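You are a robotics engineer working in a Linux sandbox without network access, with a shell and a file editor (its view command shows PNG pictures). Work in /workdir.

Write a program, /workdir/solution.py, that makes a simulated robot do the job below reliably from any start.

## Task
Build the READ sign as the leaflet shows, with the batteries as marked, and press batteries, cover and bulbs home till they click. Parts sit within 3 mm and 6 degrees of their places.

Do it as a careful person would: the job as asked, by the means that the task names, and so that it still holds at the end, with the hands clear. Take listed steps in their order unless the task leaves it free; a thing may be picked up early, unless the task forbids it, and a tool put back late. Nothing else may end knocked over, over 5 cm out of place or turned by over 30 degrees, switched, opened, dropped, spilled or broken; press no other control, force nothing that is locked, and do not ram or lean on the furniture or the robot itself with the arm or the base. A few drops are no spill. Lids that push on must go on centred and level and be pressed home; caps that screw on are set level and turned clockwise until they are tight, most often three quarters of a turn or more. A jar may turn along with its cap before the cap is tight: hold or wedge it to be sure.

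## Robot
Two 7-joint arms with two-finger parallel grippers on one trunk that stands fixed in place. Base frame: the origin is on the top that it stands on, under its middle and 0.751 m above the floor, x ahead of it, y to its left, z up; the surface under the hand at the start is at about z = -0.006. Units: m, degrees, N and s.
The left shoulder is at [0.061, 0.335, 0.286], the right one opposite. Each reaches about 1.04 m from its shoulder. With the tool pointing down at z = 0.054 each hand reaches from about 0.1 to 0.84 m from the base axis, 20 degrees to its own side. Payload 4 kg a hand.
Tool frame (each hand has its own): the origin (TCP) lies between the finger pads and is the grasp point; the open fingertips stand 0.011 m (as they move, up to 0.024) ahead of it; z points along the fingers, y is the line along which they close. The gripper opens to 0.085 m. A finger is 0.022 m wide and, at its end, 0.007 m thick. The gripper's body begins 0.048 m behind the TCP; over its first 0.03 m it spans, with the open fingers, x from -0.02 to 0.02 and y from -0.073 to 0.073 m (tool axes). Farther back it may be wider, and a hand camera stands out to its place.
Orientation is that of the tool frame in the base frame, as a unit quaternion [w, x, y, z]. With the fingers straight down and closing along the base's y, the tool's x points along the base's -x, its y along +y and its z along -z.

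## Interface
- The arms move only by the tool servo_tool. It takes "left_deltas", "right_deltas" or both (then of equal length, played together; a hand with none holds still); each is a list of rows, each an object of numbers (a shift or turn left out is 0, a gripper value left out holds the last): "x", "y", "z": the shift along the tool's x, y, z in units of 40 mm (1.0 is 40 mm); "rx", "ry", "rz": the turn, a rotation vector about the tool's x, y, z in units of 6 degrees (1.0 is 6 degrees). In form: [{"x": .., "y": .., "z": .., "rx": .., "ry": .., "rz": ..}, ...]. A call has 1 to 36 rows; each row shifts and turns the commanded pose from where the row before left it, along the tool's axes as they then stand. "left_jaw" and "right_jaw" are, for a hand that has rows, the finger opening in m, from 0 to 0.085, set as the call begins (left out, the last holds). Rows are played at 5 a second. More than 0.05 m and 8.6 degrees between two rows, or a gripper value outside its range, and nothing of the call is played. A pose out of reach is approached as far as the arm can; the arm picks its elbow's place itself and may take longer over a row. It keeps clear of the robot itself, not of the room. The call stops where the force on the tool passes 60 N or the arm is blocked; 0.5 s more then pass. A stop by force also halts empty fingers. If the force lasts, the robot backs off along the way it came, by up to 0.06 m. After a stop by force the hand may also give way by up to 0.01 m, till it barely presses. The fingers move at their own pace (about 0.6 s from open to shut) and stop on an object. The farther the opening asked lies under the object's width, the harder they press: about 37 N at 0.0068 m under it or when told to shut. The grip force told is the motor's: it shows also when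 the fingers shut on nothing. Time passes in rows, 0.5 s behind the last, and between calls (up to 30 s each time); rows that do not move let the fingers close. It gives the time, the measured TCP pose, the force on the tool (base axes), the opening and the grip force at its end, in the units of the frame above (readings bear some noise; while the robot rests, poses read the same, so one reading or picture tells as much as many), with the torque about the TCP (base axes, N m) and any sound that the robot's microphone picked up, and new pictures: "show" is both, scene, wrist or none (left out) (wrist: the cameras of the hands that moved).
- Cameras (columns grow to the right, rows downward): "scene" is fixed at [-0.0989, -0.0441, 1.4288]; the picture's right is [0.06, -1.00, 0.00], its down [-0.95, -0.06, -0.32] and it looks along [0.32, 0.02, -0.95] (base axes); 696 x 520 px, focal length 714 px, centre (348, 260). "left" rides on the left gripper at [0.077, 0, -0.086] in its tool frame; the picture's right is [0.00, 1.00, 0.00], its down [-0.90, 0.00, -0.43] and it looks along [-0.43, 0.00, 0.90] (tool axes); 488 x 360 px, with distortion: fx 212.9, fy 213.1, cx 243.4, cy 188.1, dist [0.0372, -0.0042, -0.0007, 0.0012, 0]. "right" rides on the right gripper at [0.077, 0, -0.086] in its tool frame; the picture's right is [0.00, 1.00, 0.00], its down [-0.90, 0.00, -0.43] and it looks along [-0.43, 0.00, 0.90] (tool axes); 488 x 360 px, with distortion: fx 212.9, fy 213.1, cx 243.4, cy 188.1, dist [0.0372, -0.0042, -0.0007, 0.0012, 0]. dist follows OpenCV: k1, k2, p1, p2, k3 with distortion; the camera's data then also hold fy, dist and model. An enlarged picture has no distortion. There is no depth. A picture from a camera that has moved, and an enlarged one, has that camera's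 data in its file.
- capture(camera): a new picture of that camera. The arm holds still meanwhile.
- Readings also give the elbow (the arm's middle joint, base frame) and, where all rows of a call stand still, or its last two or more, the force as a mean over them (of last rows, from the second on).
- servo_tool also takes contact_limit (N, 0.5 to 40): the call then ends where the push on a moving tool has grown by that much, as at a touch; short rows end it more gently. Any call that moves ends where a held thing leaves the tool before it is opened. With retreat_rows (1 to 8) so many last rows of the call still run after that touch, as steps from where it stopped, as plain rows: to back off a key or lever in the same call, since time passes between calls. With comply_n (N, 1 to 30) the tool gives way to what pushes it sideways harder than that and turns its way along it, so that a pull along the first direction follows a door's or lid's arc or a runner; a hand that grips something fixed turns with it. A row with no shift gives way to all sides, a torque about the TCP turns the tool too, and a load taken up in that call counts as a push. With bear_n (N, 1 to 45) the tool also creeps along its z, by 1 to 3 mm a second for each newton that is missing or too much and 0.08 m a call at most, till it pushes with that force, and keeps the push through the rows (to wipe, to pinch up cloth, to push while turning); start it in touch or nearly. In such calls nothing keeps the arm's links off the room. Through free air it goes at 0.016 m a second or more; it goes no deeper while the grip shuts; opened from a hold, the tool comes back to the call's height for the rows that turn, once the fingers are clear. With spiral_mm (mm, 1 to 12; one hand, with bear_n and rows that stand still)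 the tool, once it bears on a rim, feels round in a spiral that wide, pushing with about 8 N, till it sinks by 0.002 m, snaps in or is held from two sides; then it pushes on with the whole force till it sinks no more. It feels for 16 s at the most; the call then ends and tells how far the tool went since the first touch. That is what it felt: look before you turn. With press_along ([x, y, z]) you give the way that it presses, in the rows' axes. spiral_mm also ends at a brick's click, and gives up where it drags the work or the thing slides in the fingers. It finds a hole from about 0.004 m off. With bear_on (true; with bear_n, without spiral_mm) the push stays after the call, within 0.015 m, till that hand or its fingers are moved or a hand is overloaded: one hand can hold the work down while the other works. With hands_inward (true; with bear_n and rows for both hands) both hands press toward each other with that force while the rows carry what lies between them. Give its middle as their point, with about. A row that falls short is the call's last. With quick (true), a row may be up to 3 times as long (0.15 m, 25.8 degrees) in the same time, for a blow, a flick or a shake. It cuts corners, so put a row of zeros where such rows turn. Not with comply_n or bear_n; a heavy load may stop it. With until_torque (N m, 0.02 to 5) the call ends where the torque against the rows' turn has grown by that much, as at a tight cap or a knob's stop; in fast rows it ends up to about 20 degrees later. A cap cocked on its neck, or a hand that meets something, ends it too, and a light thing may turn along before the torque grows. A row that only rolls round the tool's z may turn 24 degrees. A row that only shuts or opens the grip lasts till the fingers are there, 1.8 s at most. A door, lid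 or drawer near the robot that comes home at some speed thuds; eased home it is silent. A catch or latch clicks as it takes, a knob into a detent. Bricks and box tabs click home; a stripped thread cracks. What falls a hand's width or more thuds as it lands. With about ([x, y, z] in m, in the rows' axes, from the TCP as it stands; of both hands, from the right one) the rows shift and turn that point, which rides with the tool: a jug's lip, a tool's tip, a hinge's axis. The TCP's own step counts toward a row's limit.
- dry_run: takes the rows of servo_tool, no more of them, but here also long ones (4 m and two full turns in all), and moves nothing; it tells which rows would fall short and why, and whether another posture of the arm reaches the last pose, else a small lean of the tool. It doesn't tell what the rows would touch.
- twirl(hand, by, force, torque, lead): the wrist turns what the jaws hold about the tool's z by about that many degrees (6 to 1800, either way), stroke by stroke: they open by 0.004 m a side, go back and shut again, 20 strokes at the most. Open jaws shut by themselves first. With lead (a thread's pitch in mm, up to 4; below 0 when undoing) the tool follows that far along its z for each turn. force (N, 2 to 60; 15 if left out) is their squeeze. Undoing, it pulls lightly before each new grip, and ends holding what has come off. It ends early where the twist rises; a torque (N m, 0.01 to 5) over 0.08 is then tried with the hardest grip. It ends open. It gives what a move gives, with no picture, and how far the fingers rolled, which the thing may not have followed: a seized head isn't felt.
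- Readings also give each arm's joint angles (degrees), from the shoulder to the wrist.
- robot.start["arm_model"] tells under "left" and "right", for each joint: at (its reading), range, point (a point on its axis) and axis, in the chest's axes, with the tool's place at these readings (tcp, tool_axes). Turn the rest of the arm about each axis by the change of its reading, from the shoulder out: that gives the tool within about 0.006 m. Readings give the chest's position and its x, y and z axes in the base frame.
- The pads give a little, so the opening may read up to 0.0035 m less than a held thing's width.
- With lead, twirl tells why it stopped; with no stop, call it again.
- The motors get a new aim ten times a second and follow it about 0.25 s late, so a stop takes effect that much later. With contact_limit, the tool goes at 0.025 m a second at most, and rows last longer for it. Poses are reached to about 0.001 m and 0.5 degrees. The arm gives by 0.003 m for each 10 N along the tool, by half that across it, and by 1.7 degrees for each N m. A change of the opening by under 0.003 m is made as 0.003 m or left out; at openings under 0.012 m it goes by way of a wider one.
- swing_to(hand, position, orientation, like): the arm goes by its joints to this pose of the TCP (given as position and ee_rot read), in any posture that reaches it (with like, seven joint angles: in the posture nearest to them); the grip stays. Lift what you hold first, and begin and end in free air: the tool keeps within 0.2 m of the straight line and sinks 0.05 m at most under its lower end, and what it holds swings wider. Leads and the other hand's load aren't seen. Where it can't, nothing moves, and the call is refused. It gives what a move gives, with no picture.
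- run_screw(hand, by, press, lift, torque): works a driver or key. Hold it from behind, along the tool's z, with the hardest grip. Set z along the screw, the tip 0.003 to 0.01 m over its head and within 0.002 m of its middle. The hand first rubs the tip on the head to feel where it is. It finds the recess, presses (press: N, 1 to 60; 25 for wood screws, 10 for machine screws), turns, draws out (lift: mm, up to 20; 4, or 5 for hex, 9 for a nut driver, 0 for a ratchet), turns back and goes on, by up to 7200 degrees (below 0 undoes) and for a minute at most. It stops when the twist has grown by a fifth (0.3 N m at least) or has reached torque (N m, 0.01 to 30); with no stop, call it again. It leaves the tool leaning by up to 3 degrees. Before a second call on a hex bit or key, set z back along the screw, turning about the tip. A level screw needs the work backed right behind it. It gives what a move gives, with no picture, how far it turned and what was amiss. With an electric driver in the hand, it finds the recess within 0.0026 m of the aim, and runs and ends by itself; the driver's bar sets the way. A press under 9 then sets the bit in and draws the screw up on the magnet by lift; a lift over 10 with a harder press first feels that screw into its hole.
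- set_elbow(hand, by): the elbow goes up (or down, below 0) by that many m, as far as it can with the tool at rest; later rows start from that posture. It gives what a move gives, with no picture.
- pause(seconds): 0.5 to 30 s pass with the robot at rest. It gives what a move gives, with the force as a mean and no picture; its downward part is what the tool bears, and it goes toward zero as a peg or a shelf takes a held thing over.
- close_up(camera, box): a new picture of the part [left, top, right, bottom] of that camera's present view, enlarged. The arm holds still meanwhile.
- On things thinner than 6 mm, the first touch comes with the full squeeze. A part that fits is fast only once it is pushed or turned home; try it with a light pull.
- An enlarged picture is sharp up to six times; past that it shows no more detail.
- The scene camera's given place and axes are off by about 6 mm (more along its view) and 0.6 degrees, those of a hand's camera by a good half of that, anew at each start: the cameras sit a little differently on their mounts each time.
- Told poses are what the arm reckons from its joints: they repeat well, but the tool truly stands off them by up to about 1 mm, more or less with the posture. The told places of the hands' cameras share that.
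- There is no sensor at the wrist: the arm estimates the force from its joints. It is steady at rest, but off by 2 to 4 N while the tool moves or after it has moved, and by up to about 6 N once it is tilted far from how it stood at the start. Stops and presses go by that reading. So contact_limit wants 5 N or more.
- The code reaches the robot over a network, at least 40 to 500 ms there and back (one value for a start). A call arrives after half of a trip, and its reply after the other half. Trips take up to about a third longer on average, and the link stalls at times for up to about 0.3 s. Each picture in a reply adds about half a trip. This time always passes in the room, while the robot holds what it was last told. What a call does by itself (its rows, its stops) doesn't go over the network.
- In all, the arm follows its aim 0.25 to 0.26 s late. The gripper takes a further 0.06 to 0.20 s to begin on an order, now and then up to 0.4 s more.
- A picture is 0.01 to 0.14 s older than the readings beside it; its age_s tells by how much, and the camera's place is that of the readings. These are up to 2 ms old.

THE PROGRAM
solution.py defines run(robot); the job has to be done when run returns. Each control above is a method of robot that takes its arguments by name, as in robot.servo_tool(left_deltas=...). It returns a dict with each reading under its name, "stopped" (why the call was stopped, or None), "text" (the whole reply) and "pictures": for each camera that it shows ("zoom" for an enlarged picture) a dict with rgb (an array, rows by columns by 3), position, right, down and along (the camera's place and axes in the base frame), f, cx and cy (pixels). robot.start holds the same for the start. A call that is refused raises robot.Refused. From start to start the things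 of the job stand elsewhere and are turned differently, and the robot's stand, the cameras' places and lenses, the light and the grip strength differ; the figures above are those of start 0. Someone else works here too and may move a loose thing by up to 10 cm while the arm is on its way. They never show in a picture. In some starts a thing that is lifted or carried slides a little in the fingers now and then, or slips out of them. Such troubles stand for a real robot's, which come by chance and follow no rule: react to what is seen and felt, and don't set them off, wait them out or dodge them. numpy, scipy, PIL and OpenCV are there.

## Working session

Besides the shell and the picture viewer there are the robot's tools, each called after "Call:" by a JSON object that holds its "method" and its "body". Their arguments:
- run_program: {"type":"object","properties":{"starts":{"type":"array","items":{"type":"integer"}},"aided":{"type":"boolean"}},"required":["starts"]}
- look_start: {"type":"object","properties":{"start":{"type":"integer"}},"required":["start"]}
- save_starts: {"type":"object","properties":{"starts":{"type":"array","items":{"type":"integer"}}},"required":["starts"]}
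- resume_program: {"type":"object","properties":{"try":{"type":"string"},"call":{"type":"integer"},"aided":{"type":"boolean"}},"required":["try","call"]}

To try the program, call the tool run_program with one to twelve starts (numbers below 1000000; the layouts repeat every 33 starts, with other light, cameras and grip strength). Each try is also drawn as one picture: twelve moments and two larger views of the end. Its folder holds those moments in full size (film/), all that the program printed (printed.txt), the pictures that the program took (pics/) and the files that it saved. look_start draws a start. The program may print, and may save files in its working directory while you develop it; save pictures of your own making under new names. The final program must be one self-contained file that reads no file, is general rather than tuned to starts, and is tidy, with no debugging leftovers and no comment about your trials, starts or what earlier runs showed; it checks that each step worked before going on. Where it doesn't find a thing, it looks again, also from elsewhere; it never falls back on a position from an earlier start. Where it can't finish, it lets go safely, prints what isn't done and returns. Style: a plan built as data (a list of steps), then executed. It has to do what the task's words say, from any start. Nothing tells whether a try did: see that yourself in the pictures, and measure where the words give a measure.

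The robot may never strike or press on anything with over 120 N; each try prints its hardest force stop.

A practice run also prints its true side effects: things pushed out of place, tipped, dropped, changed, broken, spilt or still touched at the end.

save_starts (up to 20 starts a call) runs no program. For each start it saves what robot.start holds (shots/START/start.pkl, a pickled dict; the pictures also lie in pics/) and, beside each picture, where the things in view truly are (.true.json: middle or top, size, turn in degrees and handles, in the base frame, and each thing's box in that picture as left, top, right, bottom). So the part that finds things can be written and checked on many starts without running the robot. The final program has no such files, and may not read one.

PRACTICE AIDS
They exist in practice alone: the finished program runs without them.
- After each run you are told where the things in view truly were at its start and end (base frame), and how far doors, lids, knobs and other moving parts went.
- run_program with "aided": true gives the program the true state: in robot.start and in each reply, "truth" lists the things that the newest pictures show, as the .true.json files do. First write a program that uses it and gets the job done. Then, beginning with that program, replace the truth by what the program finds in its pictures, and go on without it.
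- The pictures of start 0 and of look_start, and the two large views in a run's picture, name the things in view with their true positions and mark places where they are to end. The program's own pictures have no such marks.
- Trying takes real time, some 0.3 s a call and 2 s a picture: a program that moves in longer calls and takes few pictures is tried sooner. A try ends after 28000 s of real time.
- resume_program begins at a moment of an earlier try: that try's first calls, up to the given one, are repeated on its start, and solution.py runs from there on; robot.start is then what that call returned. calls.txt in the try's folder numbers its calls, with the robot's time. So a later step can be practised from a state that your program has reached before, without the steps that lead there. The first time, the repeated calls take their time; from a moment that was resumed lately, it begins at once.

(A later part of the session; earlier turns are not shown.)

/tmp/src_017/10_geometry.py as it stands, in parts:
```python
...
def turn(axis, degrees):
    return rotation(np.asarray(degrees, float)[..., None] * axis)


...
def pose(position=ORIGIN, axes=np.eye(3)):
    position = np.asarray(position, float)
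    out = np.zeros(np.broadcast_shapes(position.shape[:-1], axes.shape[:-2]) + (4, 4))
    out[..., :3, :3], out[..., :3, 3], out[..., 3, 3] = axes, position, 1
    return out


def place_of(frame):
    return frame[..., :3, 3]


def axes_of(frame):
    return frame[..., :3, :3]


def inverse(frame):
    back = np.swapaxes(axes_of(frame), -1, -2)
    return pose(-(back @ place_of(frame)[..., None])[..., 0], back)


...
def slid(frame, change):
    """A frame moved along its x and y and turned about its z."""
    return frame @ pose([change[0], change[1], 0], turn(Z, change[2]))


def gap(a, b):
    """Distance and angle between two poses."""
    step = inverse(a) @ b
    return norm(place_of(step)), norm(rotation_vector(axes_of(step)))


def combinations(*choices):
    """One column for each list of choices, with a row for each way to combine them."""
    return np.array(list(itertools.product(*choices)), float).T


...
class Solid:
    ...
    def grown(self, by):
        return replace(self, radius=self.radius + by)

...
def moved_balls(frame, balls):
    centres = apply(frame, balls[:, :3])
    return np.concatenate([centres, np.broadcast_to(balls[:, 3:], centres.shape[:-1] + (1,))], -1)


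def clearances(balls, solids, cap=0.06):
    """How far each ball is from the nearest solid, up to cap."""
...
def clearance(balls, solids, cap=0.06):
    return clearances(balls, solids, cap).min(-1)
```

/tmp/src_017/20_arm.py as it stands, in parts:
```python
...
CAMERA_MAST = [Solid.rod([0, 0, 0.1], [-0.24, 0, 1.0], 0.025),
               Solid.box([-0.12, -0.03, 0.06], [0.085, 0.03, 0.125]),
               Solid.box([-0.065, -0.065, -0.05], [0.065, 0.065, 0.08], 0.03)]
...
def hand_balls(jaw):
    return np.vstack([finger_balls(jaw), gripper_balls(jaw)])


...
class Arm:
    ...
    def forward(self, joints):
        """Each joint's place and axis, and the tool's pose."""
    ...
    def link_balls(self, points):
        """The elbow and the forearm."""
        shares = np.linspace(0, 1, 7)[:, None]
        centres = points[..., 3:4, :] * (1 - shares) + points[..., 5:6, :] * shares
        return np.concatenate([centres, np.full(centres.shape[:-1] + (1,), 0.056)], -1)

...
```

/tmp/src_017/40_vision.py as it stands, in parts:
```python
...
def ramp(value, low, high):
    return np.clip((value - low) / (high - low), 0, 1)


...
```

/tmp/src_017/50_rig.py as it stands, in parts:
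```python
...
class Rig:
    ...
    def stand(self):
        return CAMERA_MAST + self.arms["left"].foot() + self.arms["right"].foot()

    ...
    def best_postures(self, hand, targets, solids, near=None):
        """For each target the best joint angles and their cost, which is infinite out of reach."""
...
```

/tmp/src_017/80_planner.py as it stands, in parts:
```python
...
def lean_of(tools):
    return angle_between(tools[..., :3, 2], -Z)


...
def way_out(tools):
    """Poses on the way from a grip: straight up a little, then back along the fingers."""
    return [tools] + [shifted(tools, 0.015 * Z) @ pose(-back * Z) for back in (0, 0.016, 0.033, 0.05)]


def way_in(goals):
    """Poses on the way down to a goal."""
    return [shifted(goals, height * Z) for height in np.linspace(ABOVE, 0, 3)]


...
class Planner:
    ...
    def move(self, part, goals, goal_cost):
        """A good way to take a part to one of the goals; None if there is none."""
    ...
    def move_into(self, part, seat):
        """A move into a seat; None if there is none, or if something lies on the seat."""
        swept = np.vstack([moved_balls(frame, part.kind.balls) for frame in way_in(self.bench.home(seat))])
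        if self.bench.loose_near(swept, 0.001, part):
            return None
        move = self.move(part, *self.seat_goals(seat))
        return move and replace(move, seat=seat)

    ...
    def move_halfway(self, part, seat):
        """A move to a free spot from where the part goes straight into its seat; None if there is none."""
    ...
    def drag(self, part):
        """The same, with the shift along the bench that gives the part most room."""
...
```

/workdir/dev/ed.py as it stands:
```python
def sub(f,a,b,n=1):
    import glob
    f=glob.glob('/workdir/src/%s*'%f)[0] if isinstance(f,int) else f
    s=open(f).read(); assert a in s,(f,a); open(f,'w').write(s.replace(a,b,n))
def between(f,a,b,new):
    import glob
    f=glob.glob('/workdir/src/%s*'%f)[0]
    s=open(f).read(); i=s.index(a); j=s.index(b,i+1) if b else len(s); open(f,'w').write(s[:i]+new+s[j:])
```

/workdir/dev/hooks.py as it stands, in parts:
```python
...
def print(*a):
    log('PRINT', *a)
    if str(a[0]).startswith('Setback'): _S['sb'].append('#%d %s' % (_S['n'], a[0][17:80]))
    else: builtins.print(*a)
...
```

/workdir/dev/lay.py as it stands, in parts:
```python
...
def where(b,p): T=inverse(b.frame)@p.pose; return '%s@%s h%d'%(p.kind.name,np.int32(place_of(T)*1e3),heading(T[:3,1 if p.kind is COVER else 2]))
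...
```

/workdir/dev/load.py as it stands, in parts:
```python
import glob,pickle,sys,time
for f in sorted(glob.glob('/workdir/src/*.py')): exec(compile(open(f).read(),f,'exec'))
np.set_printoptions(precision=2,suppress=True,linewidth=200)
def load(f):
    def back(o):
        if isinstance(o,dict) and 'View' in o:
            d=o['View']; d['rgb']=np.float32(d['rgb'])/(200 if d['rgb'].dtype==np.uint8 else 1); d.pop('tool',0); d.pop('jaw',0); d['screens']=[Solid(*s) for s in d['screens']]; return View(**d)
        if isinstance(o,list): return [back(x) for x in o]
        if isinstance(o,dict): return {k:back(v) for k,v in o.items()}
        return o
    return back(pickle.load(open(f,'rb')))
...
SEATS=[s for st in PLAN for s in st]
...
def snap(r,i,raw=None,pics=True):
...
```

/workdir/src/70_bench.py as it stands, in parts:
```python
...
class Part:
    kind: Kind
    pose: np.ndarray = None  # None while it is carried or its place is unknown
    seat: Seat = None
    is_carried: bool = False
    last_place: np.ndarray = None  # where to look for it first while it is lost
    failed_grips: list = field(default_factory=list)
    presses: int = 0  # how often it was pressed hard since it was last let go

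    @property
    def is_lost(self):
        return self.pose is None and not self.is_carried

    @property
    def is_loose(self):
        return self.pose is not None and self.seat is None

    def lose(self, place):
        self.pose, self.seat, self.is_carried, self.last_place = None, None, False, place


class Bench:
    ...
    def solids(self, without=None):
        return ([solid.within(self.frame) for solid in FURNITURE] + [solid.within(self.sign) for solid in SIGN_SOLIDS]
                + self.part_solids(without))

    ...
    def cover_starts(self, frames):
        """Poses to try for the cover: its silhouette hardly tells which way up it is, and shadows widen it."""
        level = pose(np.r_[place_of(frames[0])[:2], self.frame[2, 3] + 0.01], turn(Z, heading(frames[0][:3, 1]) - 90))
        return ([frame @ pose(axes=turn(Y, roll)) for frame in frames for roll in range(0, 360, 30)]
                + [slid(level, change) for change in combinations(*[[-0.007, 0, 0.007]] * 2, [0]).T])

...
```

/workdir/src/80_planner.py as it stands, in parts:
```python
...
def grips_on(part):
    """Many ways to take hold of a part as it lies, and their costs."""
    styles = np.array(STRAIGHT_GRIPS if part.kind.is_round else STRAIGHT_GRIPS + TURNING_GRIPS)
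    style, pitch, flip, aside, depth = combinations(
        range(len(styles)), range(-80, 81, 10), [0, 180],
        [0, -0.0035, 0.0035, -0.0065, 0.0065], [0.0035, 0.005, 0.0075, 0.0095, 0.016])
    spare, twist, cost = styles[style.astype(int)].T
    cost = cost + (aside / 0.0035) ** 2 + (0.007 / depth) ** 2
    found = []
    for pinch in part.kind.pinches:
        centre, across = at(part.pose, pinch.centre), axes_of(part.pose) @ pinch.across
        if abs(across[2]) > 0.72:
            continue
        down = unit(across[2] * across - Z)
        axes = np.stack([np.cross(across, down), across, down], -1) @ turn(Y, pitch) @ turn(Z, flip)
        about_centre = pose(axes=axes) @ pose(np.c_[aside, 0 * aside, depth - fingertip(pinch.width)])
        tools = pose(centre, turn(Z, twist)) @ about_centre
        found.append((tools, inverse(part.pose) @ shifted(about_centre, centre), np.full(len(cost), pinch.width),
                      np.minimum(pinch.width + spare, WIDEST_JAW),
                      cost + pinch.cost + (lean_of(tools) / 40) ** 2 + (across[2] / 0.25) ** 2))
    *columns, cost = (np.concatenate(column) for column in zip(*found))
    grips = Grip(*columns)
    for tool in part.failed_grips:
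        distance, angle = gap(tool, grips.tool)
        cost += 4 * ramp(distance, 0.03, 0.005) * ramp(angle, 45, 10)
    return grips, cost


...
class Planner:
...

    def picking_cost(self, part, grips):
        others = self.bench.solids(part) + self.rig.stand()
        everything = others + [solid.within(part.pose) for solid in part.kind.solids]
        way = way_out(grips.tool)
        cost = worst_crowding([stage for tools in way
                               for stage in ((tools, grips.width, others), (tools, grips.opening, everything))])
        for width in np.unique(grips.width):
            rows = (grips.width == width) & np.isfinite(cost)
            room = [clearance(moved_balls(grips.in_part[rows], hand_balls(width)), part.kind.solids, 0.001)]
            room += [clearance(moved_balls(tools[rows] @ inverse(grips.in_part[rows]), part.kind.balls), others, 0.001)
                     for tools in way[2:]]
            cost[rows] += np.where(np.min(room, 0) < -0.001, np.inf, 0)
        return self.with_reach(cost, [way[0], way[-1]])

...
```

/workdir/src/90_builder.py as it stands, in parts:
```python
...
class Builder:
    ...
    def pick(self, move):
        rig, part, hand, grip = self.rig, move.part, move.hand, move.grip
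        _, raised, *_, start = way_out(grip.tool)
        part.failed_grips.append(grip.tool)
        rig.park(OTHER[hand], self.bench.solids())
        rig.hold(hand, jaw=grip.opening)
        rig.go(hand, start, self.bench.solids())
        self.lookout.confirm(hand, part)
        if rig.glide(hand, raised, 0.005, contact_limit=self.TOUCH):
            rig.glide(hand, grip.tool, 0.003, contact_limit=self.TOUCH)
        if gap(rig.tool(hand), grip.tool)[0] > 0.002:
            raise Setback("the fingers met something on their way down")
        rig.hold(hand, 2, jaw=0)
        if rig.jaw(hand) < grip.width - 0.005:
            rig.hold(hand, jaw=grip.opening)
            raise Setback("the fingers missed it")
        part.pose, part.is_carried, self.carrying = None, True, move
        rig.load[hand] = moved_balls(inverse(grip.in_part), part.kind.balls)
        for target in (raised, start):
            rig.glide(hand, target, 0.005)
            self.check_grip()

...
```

```bash
cd /workdir && cat > /tmp/e.py <<'E'
exec(open('dev/ed.py').read())
sub(70,'''                + [slid(level, change) for change in combinations(*[[-0.007, 0, 0.007]] * 2, [0]).T])''','''                + [level @ pose([x, y, 0], turn(Y, roll))
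                   for x, y, roll in itertools.product(*[[-0.007, 0, 0.007]] * 2, range(0, 360, 90))])''')
E
python3 /tmp/e.py; dev/lg 49 | awk '/#435 /,/#470 /' | cut -c1-200; dev/lg 41 | awk '/#895 /,/#925 /' | cut -c1-200; cat > /tmp/t.py <<'E'
exec(open('dev/load.py').read())
name,p,a=snap(49,82); m=p.move(*a); print([place_of(t)*1e3 for t in way_out(m.grip.tool)])
E
python3 /tmp/t.py
```

```text
 #435 servo l t1158 [159.8 241.5 145.2] F[-0.6, -1.6, 0.8] w36.0 {'left_jaw': 0.036} 
 #436 swing l t1163 [232.1 251.7 106.9] [ 0 41 12 121 -26 69 -63] w36.0 
 #437 swing l t1168 [164.2 262.3 68.2] [ -18 57 23 136 -39 62 -142] w36.0 
 review S83 . -> None 0s
 #440 servo l t1172 [144.4 225.4 44.6] F[-0.5, 0.9, 0.8] w36.0 
 #441 servo l t1174 [144.8 225.3 29.6] F[0.1, 1.2, 1.8] w36.0 
PRINT Setback with the pink bulb: the fingers met something on their way down
 #442 servo l t1177 [165.4 263.8 53.6] F[-1.4, 0.5, 0.4] w36.0 
 #443 swing l t1184 [218.2 412. 176.2] [-37 22 14 121 -15 74 -30] w36.0 
 #444 swing l t1190 [269.9 559.7 300.5] [-44 1 3 106 0 72 78] w36.0 
work_on seat7
 inspect <pink bulb [137.3 210.3 15.8] z[73 72]>
 #445 swing l t1196 [ 83.1 154.6 124.6] [ 59 21 -59 140 39 51 148] w36.0 
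 #448 swing l t1202 [164.8 169.6 142.7] [ 75 24 -3 124 15 63 60] w36.0 
 #451 swing l t1207 [159.1 241.9 146.6] [ 15 17 1 135 -13 58 24] w36.0 
 track_sign S84 . -> True 0s sign [-0.1 -1.3 0. ] -0.29
 measure S85 <purple bulb [149.1 151.5 15.7] z[ 74 -38]> . -> True 1s
 measure S86 <pink bulb [137.2 210.2 15.9] z[73 72]> . -> True 1s
 review S87 . -> None 0s
 move S88 <pink bulb [137.2 210.2 15.9] z[73 72]> . . -> <left lean 60/19 w24+8 tip[-2.2 1.3 -5.6] c14.6> 2s
 pick <left lean 60/19 w24+8 tip[-2.2 1.3 -5.6] c14.6>
 #454 servo l t1214 [159. 241.8 146.6] F[0.4, -0.4, 1.3] w32.0 {'left_jaw': 0.032} 
 #455 swing l t1217 [162. 246. 127.] [ -1 28 -11 132 -10 57 47] w32.0 
 #456 swing l t1222 [168.4 259.7 68.4] [-62 65 -41 133 8 45 130] w32.0 
 review S89 . -> None 0s
 #459 servo l t1226 [144.7 222.6 43.5] F[-0.1, -0.2, 1.3] w32.0 
 #460 servo l t1228 [145.5 223. 28.8] F[-1.7, 0.8, 0.9] w32.0 
 #461 servo l t1229 [145.6 223.1 28.9] F[-1.6, 0.9, 0.8] w23.1 {'left_jaw': 0.0} 
 #462 servo l t1231 [145.6 222.9 43.1] F[-0.6, 1.4, -0.7] w23.1 
 #463 servo l t1233 [168.9 259.6 68.8] F[0.1, 0.8, -1.1] w23.1 
 insert <left lean 60/19 w24+8 tip[-2.2 1.3 -5.6] c14.6>
 goal_for S90 <left lean 60/19 w24+8 tip[-2.2 1.3 -5.6] c14.6> . . 0.0028 -> . 0s
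 #464 swing l t1238 [112.4 171.3 121.2] [ 7 36 -54 130 10 53 87] w23.1 
 #465 swing l t1241 [164.9 82.8 102.5] [ 55 28 -40 130 46 50 62] w23.1 
 #466 servo l t1243 [164.9 83.1 83.6] F[1.5, -1.4, 0.2] w23.1 
 #467 swing r t1246 [241.9 -20.5 208.1] [ 0 23 -44 114 -18 52 56] w22.7 
 #470 swing r t1255 [263.7 -54.8 166.8] [ 4 35 0 133 -66 63 -65] w22.7 
 #895 servo l t2209 [198.7 -97. 51.6] F[-0.1, 2.0, 12.8] w23.2 {'bear_n': 14} 
 #896 servo l t2211 [198.5 -97.1 51.3] F[-0.9, 4.2, 23.4] w23.2 {'bear_n': 24} 
 #897 servo l t2213 [198.7 -97.4 51.1] F[-2.5, 6.4, 33.1] w23.2 {'bear_n': 33} 
 let_go <left lean 9/64 w24+12 tip[ 4.7 0.1 -1. ] c10.2>
 #898 servo l t2216 [198.5 -97.2 51.3] F[0.6, 0.8, 2.0] w29.1 {'left_jaw': 0.029} 
 #899 servo l t2218 [ 163.5 -105.7 54.2] F[1.5, 2.2, 1.1] w29.1 
work_on seat13
 inspect <purple bulb [215.6 -93.2 42. ] z[ 1 -172]>
 #900 swing r t2224 [219.6 -74.6 178.4] [ 73 27 -2 106 18 73 36] w29.7 
 REFUSED swing_to right it found no way there; nothing moved
 REFUSED swing_to right it found no way there; nothing moved
 #903 swing r t2234 [222.4 -81.4 179. ] [-14 9 -61 132 -9 32 -97] w29.7 
 #904 swing r t2237 [223.6 -83.7 179.1] [ -41 -12 -81 137 -36 31 -133] w29.7 
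 #907 swing r t2242 [195.2 -67.5 175.9] [ 28 27 -40 108 10 67 -71] w29.7 
 track_sign S192 . -> True 0s sign [-0.5 0.4 0. ] 0.17
 measure S193 <purple bulb [215.2 -92. 43.5] z[ 9 57]> . -> True 1s
 review S194 . -> None 0s
 press <purple bulb [215.2 -92. 43.5] z[ 9 57]> seat13
 press S195 <purple bulb [215.3 -91.9 41.7] z[0 0]> -> . 0s
 go failed S196
PRINT Setback with the purple bulb: no clear way for the left arm
 #910 servo l t2275 [ 163.1 -105. 69.4] F[0.4, 1.5, 0.7] w29.1 
 go failed S197
 #911 swing r t2313 [ 270. -559.6 299.7] [-46 1 0 106 0 71 77] w29.7 
 #912 swing l t2316 [260.2 62. 246.5] [92 42 7 96 36 98 32] w29.1 
 #913 swing l t2321 [269.7 559.7 299.9] [ 39 5 95 108 -6 72 88] w29.1 
work_on seat13
 inspect <purple bulb [215.3 -91.9 41.7] z[0 0]>
 #914 swing r t2327 [219.4 -73. 178.2] [ 72 27 -3 106 18 74 36] w29.7 
 REFUSED swing_to right it found no way there; nothing moved
 REFUSED swing_to right it found no way there; nothing moved
 #917 swing r t2330 [219.5 -72.9 178.3] [ 72 27 -3 106 18 74 36] w29.7 
 REFUSED swing_to right it found no way there; nothing moved
 #918 swing r t2338 [222.6 -79.5 178.7] [-12 9 -60 132 -9 32 -97] w29.7 
 #919 swing r t2341 [223.7 -82.5 178.9] [ -42 -12 -82 137 -36 31 -133] w29.7 
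 #922 swing r t2346 [194.4 -66.1 175.3] [ 30 27 -37 108 8 67 -69] w29.7 
 track_sign S198 . -> True 0s sign [ 0.1 -0.2 0. ] -0.03
 measure S199 <purple bulb [215.3 -92.3 43.4] z[13 61]> . -> True 1s
 review S200 . -> None 0s
 press <purple bulb [215.3 -92.3 43.4] z[13 61]> seat13
 press S201 <purple bulb [215.3 -92.1 41.7] z[0 0]> -> . 0s
 #925 servo r t2351 [194.5 -66.2 175.5] F[-1.9, 1.0, 0.2] w0.0 {'right_jaw': 0.0} 
[array([143.8 , 224.01,  28.31]), array([143.8 , 224.01,  43.31]), array([150.38, 236.28,  51.18]), array([157.37, 249.33,  59.54]), array([164.36, 262.38,  67.9 ])]
```

```bash
cd /workdir && dev/lg 45 | grep -v " swing \|review\|track_sign" | awk '/pink bulb/,0' | grep -n "" | grep -B14 -A2 "PRINT" | cut -c1-175 | head -190
```

```text
44: lower -> 0.0004 0s
45: let_go <right lean 0/0 w14+12 tip[ 3.5 0. 19.5] c16.5>
46: #135 servo r t282 [ 380.6 -154.3 28.3] F[0.5, -0.2, 0.1] w19.5 {'right_jaw': 0.019} 
47: #136 servo r t284 [ 380.7 -154.2 59. ] F[0.5, 0.7, -0.1] w19.5 
48:work_on seat1
49: inspect <battery [ 400. -155.8 7.2] z[ 89 175]>
50: measure S18 <battery [ 401.3 -156.8 6.8] z[ 90 175]> . -> True 1s
51: move S20 <battery [ 401.3 -156.8 6.8] z[ 90 175]> . . -> <right lean 0/0 w14+12 tip[3.5 0. 0. ] c6.4> 1s
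52: pick <right lean 0/0 w14+12 tip[3.5 0. 0. ] c6.4>
53: #147 servo r t303 [ 384.4 -122.2 204.1] F[1.3, -0.5, 0.4] w26.5 {'right_jaw': 0.026} 
54: #152 servo r t317 [ 401. -157. 43.4] F[0.9, 0.0, 1.2] w26.5 
55: #153 servo r t319 [ 400.9 -157.1 27.5] F[0.6, -1.4, 0.2] w26.5 
56: #154 servo r t320 [ 400.9 -157.1 27.6] F[0.7, -1.4, 0.1] w0.0 {'right_jaw': 0.0} 
57: #155 servo r t322 [ 400.9 -157.1 27.6] F[0.7, -1.5, 0.2] w26.0 {'right_jaw': 0.026} 
58:PRINT Setback with the battery: the fingers missed it
59: #156 servo r t324 [ 401.2 -156.9 58.7] F[0.6, -1.1, -1.0] w26.0 
60:work_on seat1
61: inspect <battery [ 401.3 -156.8 6.8] z[ 90 175]>
62: measure S23 <battery [ 401.3 -156.8 6.8] z[ 90 175]> . -> False 0s
63:PRINT Setback with the battery: the battery or something near it has moved
64:work_on seat1
65: discover S26 . -> None <battery [ 377.5 -239.9 6.3] z[ 92 -90]> 2s
--
273: measure S103 <pink bulb [388.9 378.7 12.2] z[ 74 -167]> . -> True 1s
274: move S105 <pink bulb [388.9 378.7 12.2] z[ 74 -167]> . . -> <right lean 29/44 w24+12 tip[ 3.5 0. -3.6] c11.0> 1s
275: pick <right lean 29/44 w24+12 tip[ 3.5 0. -3.6] c11.0>
276: #549 servo r t1320 [183.3 143.9 57.5] F[5.7, -3.0, 2.4] w36.3 {'right_jaw': 0.036} 
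277: #555 servo r t1331 [379.1 376.4 43.9] F[3.6, -1.5, 1.2] w36.3 
278: #556 servo r t1332 [379.2 376.6 29.1] F[1.8, -1.6, 1.8] w36.3 
279: #557 servo r t1334 [379.1 376.5 29.1] F[1.7, -1.6, 2.1] w23.1 {'right_jaw': 0.0} 
280: #558 servo r t1335 [379. 376.3 44.9] F[3.6, -1.5, 0.4] w23.1 
281: #559 servo r t1338 [354.7 371.5 87.9] F[2.1, -2.3, 1.3] w23.1 
282: insert <right lean 29/44 w24+12 tip[ 3.5 0. -3.6] c11.0>
283: goal_for S107 <right lean 29/44 w24+12 tip[ 3.5 0. -3.6] c11.0> . . 0.0028 -> . 0s
284: #563 servo r t1356 [212.7 91.3 76.5] F[3.5, -1.8, 1.6] w22.9 
285: fit_held S108 pink bulb <fit [37 71 58]/[63 87 68]> in tool [-0.3 0.2 1.9] [ 0.5 -1.3 0.5] sign 0.95 [0.8 0.3] 0.10 1s
286: goal_for S109 <right lean 29/45 w24+12 tip[ 2.6 0.3 -1.8] c11.0> . . 0.0028 -> None 0s
287:PRINT Setback with the pink bulb: it does not go into its seat the way that it is held
288: #573 servo r t1368 [212.7 92.1 92.4] F[3.8, -1.7, 0.8] w22.9 
289: #574 servo r t1369 [212.7 91.9 92. ] F[3.8, -1.7, 0.9] w22.9 
--
427: lower -> 0.0006 0s
428: #793 servo l t1863 [195.8 -67.6 53.8] F[2.5, 1.0, 14.5] w22.9 {'bear_n': 14} 
429: #794 servo l t1865 [196. -67.7 53.8] F[2.8, 2.2, 24.2] w22.9 {'bear_n': 24} 
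430: #795 servo l t1867 [195.7 -67.3 52.7] F[2.2, 1.6, 32.7] w22.9 {'bear_n': 33} {'heard': 'snap'}
431: let_go <left lean 9/65 w24+12 tip[5.9 0.2 1.5] c10.0>
432: #796 servo l t1869 [195.7 -67.2 52.6] F[2.7, 0.2, 0.5] w29.2 {'left_jaw': 0.029} 
433: #797 servo l t1871 [154.3 -86.4 58.2] F[3.9, -1.5, -0.6] w29.2 
434:work_on seat13
435: inspect <purple bulb [182. 264.5 5.1] z[ 74 100]>
436: measure S153 <purple bulb [181.9 264.1 5.8] z[ 67 102]> . -> True 1s
437: move S155 <purple bulb [181.9 264.1 5.8] z[ 67 102]> . . -> <left lean 60/13 w24+8 tip[-5.5 2.8 -5.4] c11.9> 1s
438: pick <left lean 60/13 w24+8 tip[-5.5 2.8 -5.4] c11.9>
439: #809 servo l t1902 [255.8 319.8 99.1] F[-1.8, 0.3, 0.2] w31.9 {'left_jaw': 0.032} 
440: #813 servo l t1909 [181.3 293.3 45.3] F[1.3, 0.5, 0.9] w31.9 {'left hand out of reach, approached as far as the arm can': "row 7 (row 7: the arm would meet the robot's bo
441:PRINT Setback with the purple bulb: the fingers met something on their way down
442: #814 servo l t1911 [181.3 319.2 60. ] F[1.3, -0.3, -2.7] w31.9 
443:work_on seat13
444: inspect <purple bulb [181.9 264.1 5.8] z[ 67 102]>
445: measure S158 <purple bulb [182. 264.2 5.1] z[ 74 100]> . -> True 1s
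446: move S160 <purple bulb [182. 264.2 5.1] z[ 74 100]> . . -> <left lean 60/17 w24+12 tip[-4.9 2.7 -6. ] c16.4> 2s
447: pick <left lean 60/17 w24+12 tip[-4.9 2.7 -6. ] c16.4>
448: #827 servo l t1937 [198.2 319.3 128.1] F[-2.5, 1.4, -0.2] w35.9 {'left_jaw': 0.036} 
449: #832 servo l t1946 [181.1 290.9 42.1] F[-0.6, 1.0, -1.3] w35.9 {'left hand out of reach, approached as far as the arm can': "row 8 (row 8: the arm would meet the robot's 
450:PRINT Setback with the purple bulb: the fingers met something on their way down
451: #833 servo l t1948 [181.4 321.8 60. ] F[0.0, -0.4, -1.2] w36.3 
452:work_on seat13
453: inspect <purple bulb [182. 264.2 5.1] z[ 74 100]>
454: measure S163 <purple bulb [182.1 264. 5.1] z[ 74 100]> . -> True 1s
455: move S165 <purple bulb [182.1 264. 5.1] z[ 74 100]> . . -> <left lean 60/17 w24+12 tip[-4.9 2.7 -6. ] c20.4> 3s
456: pick <left lean 60/17 w24+12 tip[-4.9 2.7 -6. ] c20.4>
457: #846 servo l t1975 [199.2 318.9 127.1] F[-0.7, 0.6, -1.1] w35.9 {'left_jaw': 0.036} 
458: #851 servo l t1983 [181. 289.9 42.4] F[-0.3, 0.4, -1.2] w35.9 {'left hand out of reach, approached as far as the arm can': "row 8 (row 8: the arm would meet the robot's b
459:PRINT Setback with the purple bulb: the fingers met something on their way down
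460: #852 servo l t1985 [181.8 321.3 59.5] F[-0.9, 1.1, -1.9] w36.3 
461:work_on seat13
462: inspect <purple bulb [182.1 264. 5.1] z[ 74 100]>
463: measure S168 <purple bulb [182. 264.1 5.2] z[ 74 100]> . -> True 1s
464: move S170 <purple bulb [182. 264.1 5.2] z[ 74 100]> . . -> <left lean 60/16 w24+12 tip[-4.9 2.7 -6. ] c24.3> 3s
465: pick <left lean 60/16 w24+12 tip[-4.9 2.7 -6. ] c24.3>
466: #865 servo l t2012 [198.7 319. 127.7] F[-1.2, 1.0, -1.0] w35.9 {'left_jaw': 0.036} 
467: #870 servo l t2021 [180.8 290.2 42.6] F[0.1, 1.3, 0.0] w35.9 {'left hand out of reach, approached as far as the arm can': "row 8 (row 8: the arm would meet the robot's bo
468:PRINT Setback with the purple bulb: the fingers met something on their way down
469: #871 servo l t2023 [181.1 321.9 59.6] F[-0.2, -0.9, -1.8] w36.3 
470:work_on seat14
--
488: lower <left lean 17/63 w24+12 tip[ 2.7 1.1 -0.8] c12.7>
489: #908 servo l t2102 [ 186.2 -143.3 52. ] F[2.6, 1.2, 0.6] w23.1 
490: lower -> 0.0002 0s
491: #909 servo l t2104 [ 185.9 -143. 50.7] F[2.0, 4.9, 13.0] w23.1 {'bear_n': 14} {'heard': 'snap'}
492: let_go <left lean 17/63 w24+12 tip[ 2.7 1.1 -0.8] c12.7>
493: #910 servo l t2106 [ 185.9 -143. 50.6] F[3.9, -0.8, -1.5] w29.6 {'left_jaw': 0.029} 
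494: #911 servo l t2108 [ 167.3 -146.8 73.7] F[2.7, -1.5, -0.3] w29.6 
495:work_on seat13
496: inspect <purple bulb [182. 264.1 5.2] z[ 74 100]>
497: measure S181 <purple bulb [182. 264.3 5.1] z[ 74 100]> . -> True 1s
498: move S183 <purple bulb [182. 264.3 5.1] z[ 74 100]> . . -> <left lean 60/17 w24+12 tip[-4.9 2.7 -6. ] c28.4> 3s
499: pick <left lean 60/17 w24+12 tip[-4.9 2.7 -6. ] c28.4>
500: #924 servo l t2140 [255.9 319.2 99.9] F[-2.4, 2.4, -0.9] w36.3 {'left_jaw': 0.036} 
501: #928 servo l t2148 [181.1 291.6 42.8] F[-2.0, 0.6, -2.1] w36.3 {'left hand out of reach, approached as far as the arm can': "row 9 (row 9: the arm would meet the robot's 
502:PRINT Setback with the purple bulb: the fingers met something on their way down
503: #929 servo l t2150 [181.2 322.2 59.6] F[-0.4, -1.3, -3.7] w36.3 
504:work_on seat13
505: inspect <purple bulb [182. 264.3 5.1] z[ 74 100]>
506: measure S186 <purple bulb [182. 264.2 5.2] z[ 74 100]> . -> True 1s
507: move S188 <purple bulb [182. 264.2 5.2] z[ 74 100]> . . -> <left lean 60/17 w24+12 tip[-4.9 2.7 -6. ] c32.3> 3s
508: pick <left lean 60/17 w24+12 tip[-4.9 2.7 -6. ] c32.3>
509: #942 servo l t2177 [198.3 319. 127.8] F[-1.9, 1.5, -1.5] w36.3 {'left_jaw': 0.036} 
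510: #947 servo l t2185 [180.7 290.3 42.6] F[1.3, -0.1, -0.7] w36.3 {'left hand out of reach, approached as far as the arm can': "row 8 (row 8: the arm would meet the robot's 
511:PRINT Setback with the purple bulb: the fingers met something on their way down
512: #948 servo l t2188 [181.2 321.8 60.3] F[-0.8, -1.4, -1.4] w36.3 
513:work_on seat13
514: inspect <purple bulb [182. 264.2 5.2] z[ 74 100]>
515: measure S191 <purple bulb [182. 264.2 5.2] z[ 74 100]> . -> True 1s
516: move S193 <purple bulb [182. 264.2 5.2] z[ 74 100]> . . -> <left lean 60/16 w24+12 tip[-4.9 2.7 -6. ] c36.3> 3s
517: pick <left lean 60/16 w24+12 tip[-4.9 2.7 -6. ] c36.3>
518: #961 servo l t2215 [227.6 327.6 112.9] F[-2.5, 2.2, -3.5] w36.3 {'left_jaw': 0.036} 
519: #966 servo l t2224 [180.8 290.9 42.9] F[-0.1, 0.8, -1.2] w36.3 {'left hand out of reach, approached as far as the arm can': "row 9 (row 9: the arm would meet the robot's 
520:PRINT Setback with the purple bulb: the fingers met something on their way down
521: #967 servo l t2226 [181.6 321.7 60.2] F[-0.6, -0.7, -1.9] w36.3 
522:work_on seat13
--
539: fit_held S203 purple bulb <fit [43 58 25]/[74 96 27]> in tool [ 0.3 -0.3 0.2] [-0.1 -0.3 -0.2] sign 0.97 [-0. -0.2] -0.14 1s
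540: goal_for S204 <left lean 61/25 w24+12 tip[-6. 5. -3.] c37.3> . . 0.0028 -> . 0s
541: #1016 servo l t2332 [197.2 -93.2 82.1] F[0.5, -0.4, -0.4] w23.9 
542: lower <left lean 61/25 w24+12 tip[-6. 5. -3.] c37.3>
543: #1017 servo l t2336 [196.8 -92.9 61.4] F[0.1, 3.0, -0.8] w23.9 TOUCH
544: #1018 servo l t2338 [196.7 -93. 61.6] F[-1.6, 1.5, -1.8] w23.9 
545: lower -> 0.0008 0s
546: #1019 servo l t2340 [196.9 -93.5 61. ] F[-0.6, 2.8, 12.5] w23.9 {'bear_n': 14} 
547: #1020 servo l t2341 [196.7 -93.3 60. ] F[0.1, 5.6, 23.6] w23.9 {'bear_n': 24} {'heard': 'snap'}
548: let_go <left lean 61/25 w24+12 tip[-6. 5. -3.] c37.3>
549: #1021 servo l t2344 [196.5 -92.9 59.9] F[1.5, 0.9, -3.8] w28.3 {'left_jaw': 0.029} 
550: #1022 servo l t2346 [182.1 -94. 79.5] F[-0.7, 0.6, -1.6] w28.3 
551:finish 
552: #1023 servo l t2347 [182.2 -93.8 89.6] F[1.6, 0.6, -1.6] w28.3 
553:PRINT The sign is built.
```

```bash
cd /workdir && grep -h "out of reach" runs/01[4-7]*/log.txt | cut -c1-330; cat > /tmp/t.py <<'E'
exec(open('dev/load.py').read())
for r,i,stop in ((45,155,[181.3,293.3,45.3]),(45,160,[181.1,290.9,42.1]),(58,140,[134.8,371.7,45.7]),(49,82,[144.4,225.4,44.6]),(49,88,[144.7,222.6,43.5])):
    name,p,a=snap(r,i); m=p.move(*a); rig=p.rig; arm=rig.arms[m.hand]
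    for T in [way_out(m.grip.tool)[-1],pose(np.array(stop)/1e3,axes_of(m.grip.tool)),way_out(m.grip.tool)[1],m.grip.tool]:
        q=rig.best_postures(m.hand,T[None],p.bench.solids())[0][0]; pts=arm.forward(q)[0]
        B=moved_balls(T,hand_balls(m.grip.opening)); c=clearances(B,rig.stand(),.2)
        up=np.c_[np.linspace(pts[1],pts[3],9),np.full(9,.062)]
        print(r,m.hand,place_of(T)*1e3,np.int32(q),'hand %.1f'%(c.min()*1e3),hand_balls(m.grip.opening)[c.argmin()]*1e3,[int(1e3*clearance(B,[s],.2)) for s in rig.stand()],'fore %.0f'%(1e3*clearance(arm.link_balls(pts),rig.stand(),.2)),'up %.0f'%(1e3*clearance(up,CAMERA_MAST,.2)))
E
python3 /tmp/t.py
```

```text
      #813 servo l t1909 [181.3 293.3  45.3] F[1.3, 0.5, 0.9] w31.9 {'contact_limit': 7}  {'left hand out of reach, approached as far as the arm can': "row 7 (row 7: the arm would meet the robot's body; short by 0.003 m and 0.0 degrees)"}
      #832 servo l t1946 [181.1 290.9  42.1] F[-0.6, 1.0, -1.3] w35.9 {'contact_limit': 7}  {'left hand out of reach, approached as far as the arm can': "row 8 (row 8: the arm would meet the robot's body; short by 0.005 m and 0.0 degrees)"}
      #851 servo l t1983 [181.  289.9  42.4] F[-0.3, 0.4, -1.2] w35.9 {'contact_limit': 7}  {'left hand out of reach, approached as far as the arm can': "row 8 (row 8: the arm would meet the robot's body; short by 0.004 m and 0.0 degrees)"}
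      #870 servo l t2021 [180.8 290.2  42.6] F[0.1, 1.3, 0.0] w35.9 {'contact_limit': 7}  {'left hand out of reach, approached as far as the arm can': "row 8 (row 8: the arm would meet the robot's body; short by 0.005 m and 0.0 degrees)"}
      #928 servo l t2148 [181.1 291.6  42.8] F[-2.0, 0.6, -2.1] w36.3 {'contact_limit': 7}  {'left hand out of reach, approached as far as the arm can': "row 9 (row 9: the arm would meet the robot's body; short by 0.005 m and 0.0 degrees)"}
      #947 servo l t2185 [180.7 290.3  42.6] F[1.3, -0.1, -0.7] w36.3 {'contact_limit': 7}  {'left hand out of reach, approached as far as the arm can': "row 8 (row 8: the arm would meet the robot's body; short by 0.005 m and 0.0 degrees)"}
      #966 servo l t2224 [180.8 290.9  42.9] F[-0.1, 0.8, -1.2] w36.3 {'contact_limit': 7}  {'left hand out of reach, approached as far as the arm can': "row 9 (row 9: the arm would meet the robot's body; short by 0.005 m and 0.0 degrees)"}
      #706 servo r t1579 [134.8 371.7  45.7] F[1.6, -1.2, 0.3] w35.7 {'contact_limit': 7}  {'right hand out of reach, approached as far as the arm can': "row 10 (row 10: the arm would meet the robot's body; short by 0.003 m and 0.0 degrees)"}
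45 left [181.24 321.16  60.68] [ -49   57   20  135  -39   60 -146] hand 20.5 [  6.    50.5  -48.57   9.5 ] [200, 200, 200, 20, 32, 55, 200, 200, 200] fore 164 up 200
45 left [181.3 293.3  45.3] [ -47   61   19  139  -46   56 -139] hand 8.5 [  6.   60.  -70.8  10. ] [200, 200, 200, 8, 30, 42, 200, 200, 200] fore 140 up 200
45 left [180.93 277.7   35.95] [ -60   62    0  140  -40   40 -152] hand 3.4 [  6.   60.  -70.8  10. ] [200, 200, 200, 3, 25, 34, 200, 200, 200] fore 127 up 200
45 left [180.93 277.7   20.95] [ -60   65    0  139  -41   39 -150] hand 3.4 [  6.   60.  -70.8  10. ] [200, 200, 200, 3, 34, 23, 200, 200, 200] fore 129 up 200
45 left [181.3  321.39  59.7 ] [ -48   57   20  135  -39   60 -143] hand 20.6 [  6.    47.5  -38.04   9.25] [200, 200, 200, 20, 30, 52, 200, 200, 200] fore 165 up 200
45 left [181.1 290.9  42.1] [ -61   60    0  138  -35   43 -154] hand 8.0 [  6.   61.  -71.9  10. ] [200, 200, 200, 7, 30, 37, 200, 200, 200] fore 139 up 200
45 left [180.8  277.85  35.12] [ -60   63    0  140  -39   41 -150] hand 3.4 [  6.   61.  -71.9  10. ] [200, 200, 200, 3, 26, 31, 200, 200, 200] fore 128 up 200
45 left [180.8  277.85  20.12] [ -60   66    0  139  -41   39 -148] hand 3.4 [  6.   61.  -71.9  10. ] [200, 200, 200, 3, 35, 20, 200, 200, 200] fore 131 up 200
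58 right [151.66 369.1   89.41] [ 73  71   0  25 -20  86 -60] hand 10.2 [-46.   8. -91.  12.] [200, 200, 200, 29, 10, 68, 200, 200, 200] fore 90 up 134
58 right [134.8 371.7  45.7] [ 74  73   0  29 -21  80 -60] hand 8.1 [-46.   8. -91.  12.] [200, 200, 200, 8, 14, 21, 200, 200, 200] fore 61 up 126
58 right [133.9  371.75  42.75] [ 74  73   0  29 -21  79 -60] hand 7.2 [-46.   8. -91.  12.] [200, 200, 200, 7, 15, 18, 200, 200, 200] fore 59 up 126
58 right [133.9  371.75  27.75] [ 74  74   0  30 -21  78 -59] hand 5.1 [-9.4 19.9 21.9  1.9] [200, 200, 200, 7, 26, 5, 200, 200, 200] fore 55 up 124
49 left [164.36 262.38  67.9 ] [ -20   56   21  136  -39   61 -144] hand 21.3 [  6.    52.   -49.33   9.5 ] [200, 200, 200, 21, 29, 47, 200, 200, 200] fore 163 up 200
49 left [144.4 225.4  44.6] [ -32   61    0  141  -39   42 -151] hand 5.2 [  6.   61.  -71.9  10. ] [200, 173, 163, 5, 22, 33, 200, 200, 200] fore 127 up 200
49 left [143.8  224.01  43.31] [ -32   61    0  141  -40   41 -151] hand 5.0 [  6.   61.  -71.9  10. ] [200, 172, 161, 4, 22, 32, 200, 200, 200] fore 126 up 200
49 left [143.8  224.01  28.31] [ -32   64    0  140  -41   40 -149] hand 5.0 [  6.   61.  -71.9  10. ] [200, 174, 161, 4, 30, 17, 200, 200, 200] fore 128 up 200
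49 left [168.16 259.65  68.54] [-48  56 -20 133 -12  46 158] hand 27.4 [  6.    55.25 -59.68   9.75] [200, 200, 200, 27, 55, 54, 200, 200, 200] fore 171 up 200
49 left [144.7 222.6  43.5] [ -13   62   19  140  -49   55 -152] hand 10.6 [  6.   60.  -70.8  10. ] [200, 173, 162, 10, 37, 41, 200, 200, 200] fore 133 up 200
49 left [145.34 222.81  43.59] [ -13   62   19  140  -49   55 -152] hand 11.1 [  6.   60.  -70.8  10. ] [200, 174, 162, 11, 37, 41, 200, 200, 200] fore 134 up 200
49 left [145.34 222.81  28.59] [ -13   65   18  139  -51   54 -150] hand 11.1 [  6.   60.  -70.8  10. ] [200, 176, 162, 11, 43, 28, 200, 200, 200] fore 135 up 200
```

```bash
cd /workdir && cat > /tmp/e.py <<'E'
exec(open('dev/ed.py').read())
sub(80,'''    for tool in part.failed_grips:
        distance, angle = gap(tool, grips.tool)
        cost += 4 * ramp(distance, 0.03, 0.005) * ramp(angle, 45, 10)
    return grips, cost
''','''    tries = sum(ramp(distance, 0.03, 0.005) * ramp(angle, 45, 10)
                for distance, angle in (gap(tool, grips.tool) for tool in part.tried_grips))
    return grips, np.where(tries < 2.5, cost + 4 * tries, np.inf)
''')
import glob
for f in glob.glob('src/*.py'):
    s=open(f).read(); open(f,'w').write(s.replace('failed_grips','tried_grips'))
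sub(80,'''    def picking_cost(self, part, grips):
        others = self.bench.solids(part) + self.rig.stand()
''','''    def surroundings(self, part, berth=0.0065):
        """Everything but the part, with the berth that the arms give to the robot's own stand."""
        return self.bench.solids(part) + [solid.grown(berth) for solid in self.rig.stand()]

    def picking_cost(self, part, grips):
        others = self.surroundings(part)
''')
sub(80,'''            room += [clearance(moved_balls(tools[rows] @ inverse(grips.in_part[rows]), part.kind.balls), others, 0.001)
                     for tools in way[2:]]''','''            room += [clearance(moved_balls(tools[rows] @ inverse(grips.in_part[rows]), part.kind.balls),
                               self.surroundings(part, 0), 0.001) for tools in way[2:]]''')
sub(80,'''        others = self.bench.solids(part) + self.rig.stand()
        way = way_in(tools)
''','''        others, way = self.surroundings(part), way_in(tools)
''')
sub(90,'''grip.tool)[0] > 0.002:''','''grip.tool)[0] > 0.0025:''')
E
python3 /tmp/e.py; sed -i 's/failed_grips/tried_grips/' dev/*.py; cat >> dev/load.py <<'E'
Part.__setstate__=lambda s,d: s.__dict__.update({k.replace('failed_','tried_'):v for k,v in d.items()})
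E
cat dev/lay.py; cat > /tmp/t.py <<'E'
exec(open('dev/load.py').read())
for r,i,seat in ((45,155,13),(58,140,11),(49,82,7)):
    name,p,a=snap(r,i); part=a[0]; t=time.time()
    m=p.move_into(part,SEATS[seat]); print(r,m and (m.hand,m.cost))
    if not m:
        m=p.move_halfway(part,SEATS[seat]); print(' half',m and (m.hand,m.cost,m.grip.width,lean_of(m.grip.tool)))
    if not m: print(p.drag(part))
E
python3 /tmp/t.py
```

```text
exec(open('/workdir/dev/load.py').read())
FR=pickle.load(open('/workdir/dev/frames.pkl','rb'))
NAMES={'rechargeable battery':'battery','battery cover':'cover','pink letter':'letter R','yellow letter':'letter E','teal letter':'letter A','purple letter':'letter D'}
def dense(kind):
    return np.vstack([np.vstack([p.points,(p.points+np.roll(p.points,len(p.points)//2,0))/2]) for p in kind.pieces]+[kind.balls[:,:3]])
def depth(b,p):
    P=apply(p.pose,dense(p.kind)); return clearance(np.c_[P,0*P[:,0]],b.solids(p)+b.stand,0.01)
def layout(k,rng,jit=0):
    rig=rig_of(k); F=FR[k%33]; F=pose(F[:3],turn(Z,F[3])); b=Bench(F,rig.stand()); b.parts=[]
    for t in A[k%33]:
        kind=KINDS.get(NAMES.get(t['name'],t['name']))
        if not kind: continue
        p=Part(kind); b.parts.append(p); best=None
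        for i in range(60):
            j=jit*(i<50)*kind.clicks
            c=np.array(t['centre'])+rng.normal(0,1,3)*[j,j,0]; yaw=t['yaw']+rng.normal()*j*1500
            if kind is BATTERY: T=pose(c,turn(Z,yaw)@turn(Y,90))
            elif kind is COVER: T=pose(c,turn(Z,yaw-90)@turn(Y,t['tilt'] if t['tilt']>45 else 0))
            elif 'bulb' in kind.name: T=pose(c,turn(Z,rng.uniform(0,360))@turn(Y,t['tilt'] if not j else 75))@pose(.007*Z)
            else: T=pose(c,turn(Z,yaw)@turn(X,90))
            if j:
                P=apply(inverse(F)@T,dense(kind)); T=shifted(T,-(P[:,2]-np.where(np.all((P[:,:2]>MAT_LOW)&(P[:,:2]<MAT_HIGH),1),0,TABLE)).min()*Z)
            p.pose=b.settled(kind,T); d=depth(b,p)
            if best is None or d>best[0]: best=(d,p.pose)
            if d>-0.0008 or not j and 'bulb' not in kind.name: break
        p.pose=best[1]
    return rig,b
def show(m): return '%s%d/%d c%.0f'%(m.hand[0],lean_of(m.grip.tool),lean_of(m.goal@m.grip.in_part),m.cost)
def where(b,p): T=inverse(b.frame)@p.pose; return '%s@%s h%d'%(p.kind.name,np.int32(place_of(T)*1e3),heading(T[:3,1 if p.kind is COVER else 2]))
if __name__=='__main__':
  jit=float(sys.argv[1])
  for k in eval(sys.argv[2]):
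    rig,b=layout(k,np.random.default_rng(k),jit); pl=Planner(rig,b); out=[]; t0=time.time()
    for seat in SEATS:
        ps=[p for p in b.parts if p.kind is seat.kind and not p.seat]
        if not ps: continue
        p=min(ps,key=lambda p:gap(p.pose,b.home(seat))[0]); txt=where(b,p); hard=False
        for i in range(5):
            m=pl.move_into(p,seat) or pl.move_halfway(p,seat) or next(filter(None,map(pl.move_aside,pl.obstacles(p,seat)+[p])),None); q,direct=m and m.part,m and m.seat
            if m is None:
                hard=True
                try: h,T,s=pl.drag(p)
                except Setback as e: txt+=' NONE '+str(e); break
                txt+=' DRAG%d,%d'%(lean_of(T),heading(s)); p.pose=shifted(p.pose,s/(1+p.kind.is_round)); continue
            txt+=' %s%s'%('' if direct else 'stage:' if q is p else 'OTHER '+where(b,q),show(m)); hard|=m.cost>22 or q is not p or i>1
            if direct: break
            q.pose=b.settled(q.kind,m.goal)
        else: txt+=' LOOP'
        if hard: out.append(txt)
        p.seat=seat; p.pose=b.home(seat)
    print(k,'%.0fs'%(time.time()-t0),' | '.join(out),flush=True)
45 ('left', np.float64(15.468632996130893))
58 None
 half ('left', np.float64(21.434240283725053), np.float64(0.024), np.float64(40.463236606739876))
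49 ('left', np.float64(11.700300518842973))
```

```bash
cd /workdir && export OMP_NUM_THREADS=1; (python3 dev/lay.py 0 "range(0,33)" > /tmp/lay0 2>&1 &) ; dev/lg 39 | grep -v " swing \|review\|track_sign" | grep -B8 -A26 "cannot make out" | cut -c1-175; grep -h "fit_held.*cover" runs/017*/log.txt
```

```text
 #176 servo l t442 [ 461.6 -133.1 37.5] F[-0.3, 0.6, 6.1] w29.5 {'left_jaw': 0.0} 
 #177 servo l t443 [ 460.6 -132.2 48.9] F[0.1, 0.3, 0.3] w29.5 
 #178 servo l t446 [ 439.6 -157.6 86.2] F[-0.7, -0.2, 1.1] w29.5 
 insert <left lean 41/39 w29+30 tip[0. 8.2 0.3] c24.6>
 goal_for S23 <left lean 41/39 w29+30 tip[0. 8.2 0.3] c24.6> . . 0.0024 -> . 0s
 #179 servo l t448 [ 439.5 -156.9 100.9] F[0.3, 0.2, -0.3] w29.5 
 #181 servo l t453 [315.6 36.7 80.1] F[-0.6, 1.0, 2.0] w29.5 
 fit_held S24 cover <fit [42 40 36]/[70 91 96]> in tool [-1.4 0.1 6.8] [ 1.1 0.3 -1.3] sign 0.99 [-0.1 0.1] -0.05 1s
PRINT Setback with the cover: cannot make out the cover in the fingers
 #195 servo l t490 [315.6 35.8 95.4] F[-0.5, 0.4, 0.5] w29.2 
 #196 servo l t491 [315.5 36.1 95.1] F[-0.5, 0.4, 0.5] w29.2 
goal_for S25 <left lean 41/39 w29+30 tip[0. 8.2 0.3] c24.6> . . -> . 0s
lay_down <left lean 41/39 w29+30 tip[0. 8.2 0.3] c24.6>
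 lower <left lean 41/39 w29+30 tip[0. 8.2 0.3] c24.6>
 #199 servo l t503 [396.4 -42.9 37.5] F[0.0, 0.0, 3.3] w29.2 TOUCH
 #200 servo l t504 [396.5 -42.9 37.5] F[0.1, 0.0, 3.1] w29.2 
 lower -> 0.0055 0s
 let_go <left lean 41/39 w29+30 tip[0. 8.2 0.3] c24.6>
 #201 servo l t505 [396.5 -42.9 37.5] F[0.3, 0.0, 2.6] w33.8 {'left_jaw': 0.0342} 
 #202 servo l t508 [396.1 -42.6 77.1] F[0.2, 0.7, 2.2] w33.8 
work_on seat2
 inspect <cover [396.5 -35.7 18.8] z[ 0 -165]>
 measure S27 <cover [396.7 -33. 13.3] z[ 0 -1]> . -> True 4s
 move S29 <cover [396.7 -33. 13.3] z[ 0 -1]> . . -> <left lean 0/0 w29+12 tip[ 0. -0. -5.] c3.0> 0s
 pick <left lean 0/0 w29+12 tip[ 0. -0. -5.] c3.0>
 #217 servo l t554 [269.8 559.6 299.9] F[0.8, 0.7, 1.7] w40.7 {'left_jaw': 0.041} 
 #222 servo l t571 [397. -32.8 47.6] F[-0.2, 0.3, 2.1] w40.7 
 #223 servo l t573 [397. -33. 31.9] F[-0.5, -0.3, 2.6] w40.7 
 #224 servo l t574 [397. -33. 32.3] F[-0.3, -0.3, 1.7] w28.4 {'left_jaw': 0.0} 
 #225 servo l t576 [396.4 -33.1 47.1] F[0.1, 0.8, 1.6] w28.4 
 #226 servo l t579 [396.9 -32.6 97.5] F[-0.9, 0.8, -0.6] w28.4 
 insert <left lean 0/0 w29+12 tip[ 0. -0. -5.] c3.0>
 goal_for S31 <left lean 0/0 w29+12 tip[ 0. -0. -5.] c3.0> . . 0.0024 -> . 0s
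 #228 servo l t583 [315.9 43. 79.7] F[0.5, 1.3, 1.4] w28.4 
 fit_held S32 cover <fit [61 63 48]/[73 81 88]> in tool [ 0.7 -0.1 0.2] [ 0.5 -0.2 -0. ] sign 0.98 [-0.5 0.3] 0.07 1s
    fit_held S31 cover <fit [55 63 57]/[73 81 90]> in tool [-0.8  0.3  0. ] [ 0.1 -0.1 -0.1] sign 0.99 [-0.   0.6] -0.02 1s
    fit_held S24 cover <fit [42 40 36]/[70 91 96]> in tool [-1.4  0.1  6.8] [ 1.1  0.3 -1.3] sign 0.99 [-0.1  0.1] -0.05 1s
    fit_held S32 cover <fit [61 63 48]/[73 81 88]> in tool [ 0.7 -0.1  0.2] [ 0.5 -0.2 -0. ] sign 0.98 [-0.5  0.3] 0.07 1s
    fit_held S40 cover <fit [59 50 44]/[82 88 89]> in tool [-0.2 -0.2  0.4] [1.  0.2 0.1] sign 0.98 [-0.1 -0.7] 0.05 1s
    fit_held S42 cover <fit [57 52 66]/[ 82 115  97]> in tool [1.9 0.3 0.7] [-0.3  0.4 -0.2] sign 0.99 [-0.6  0.9] -0.04 1s
    fit_held S24 cover <fit [60 64 58]/[74 88 92]> in tool [-1.1  0.2 -0.2] [-0.4  0.2  0. ] sign 1.00 [-0.2 -0.3] -0.03 1s
    fit_held S32 cover <fit [58 54 46]/[72 89 77]> in tool [ 0.1 -0.2  0.4] [1.  0.1 0.2] sign 0.97 [-0.8 -0.9] -0.01 1s
    fit_held S32 cover <fit [71 42 56]/[ 89 106 115]> in tool [-0.4  0.   0.8] [ 1.2  0.5 -0.4] sign 0.97 [-0.2  0.5] 0.13 1s
    fit_held S57 cover <fit [39 63 73]/[ 58  91 109]> in tool [-1.3 -0.1  0. ] [-0.3  0.  -0.1] sign 0.96 [ 0.  -0.5] 0.00 1s
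    fit_held S31 cover <fit [55 68 63]/[ 82 116 107]> in tool [1.8 0.2 2.5] [-1.   0.1 -2. ] sign 0.98 [-0.  -0.1] -0.01 1s
    fit_held S34 cover <fit [71 45 99]/[ 82 106 129]> in tool [ 5.2  0.9 11. ] [-2.6  0.3 -2.5] sign 0.97 [-0.5 -1.1] -0.25 1s
    fit_held S36 cover <fit [ 45  90 105]/[ 82 133 131]> in tool [-1.  -0.4 -1.1] [0.7 0.3 0.9] sign 0.99 [ 0.3 -0.5] -0.04 1s
```

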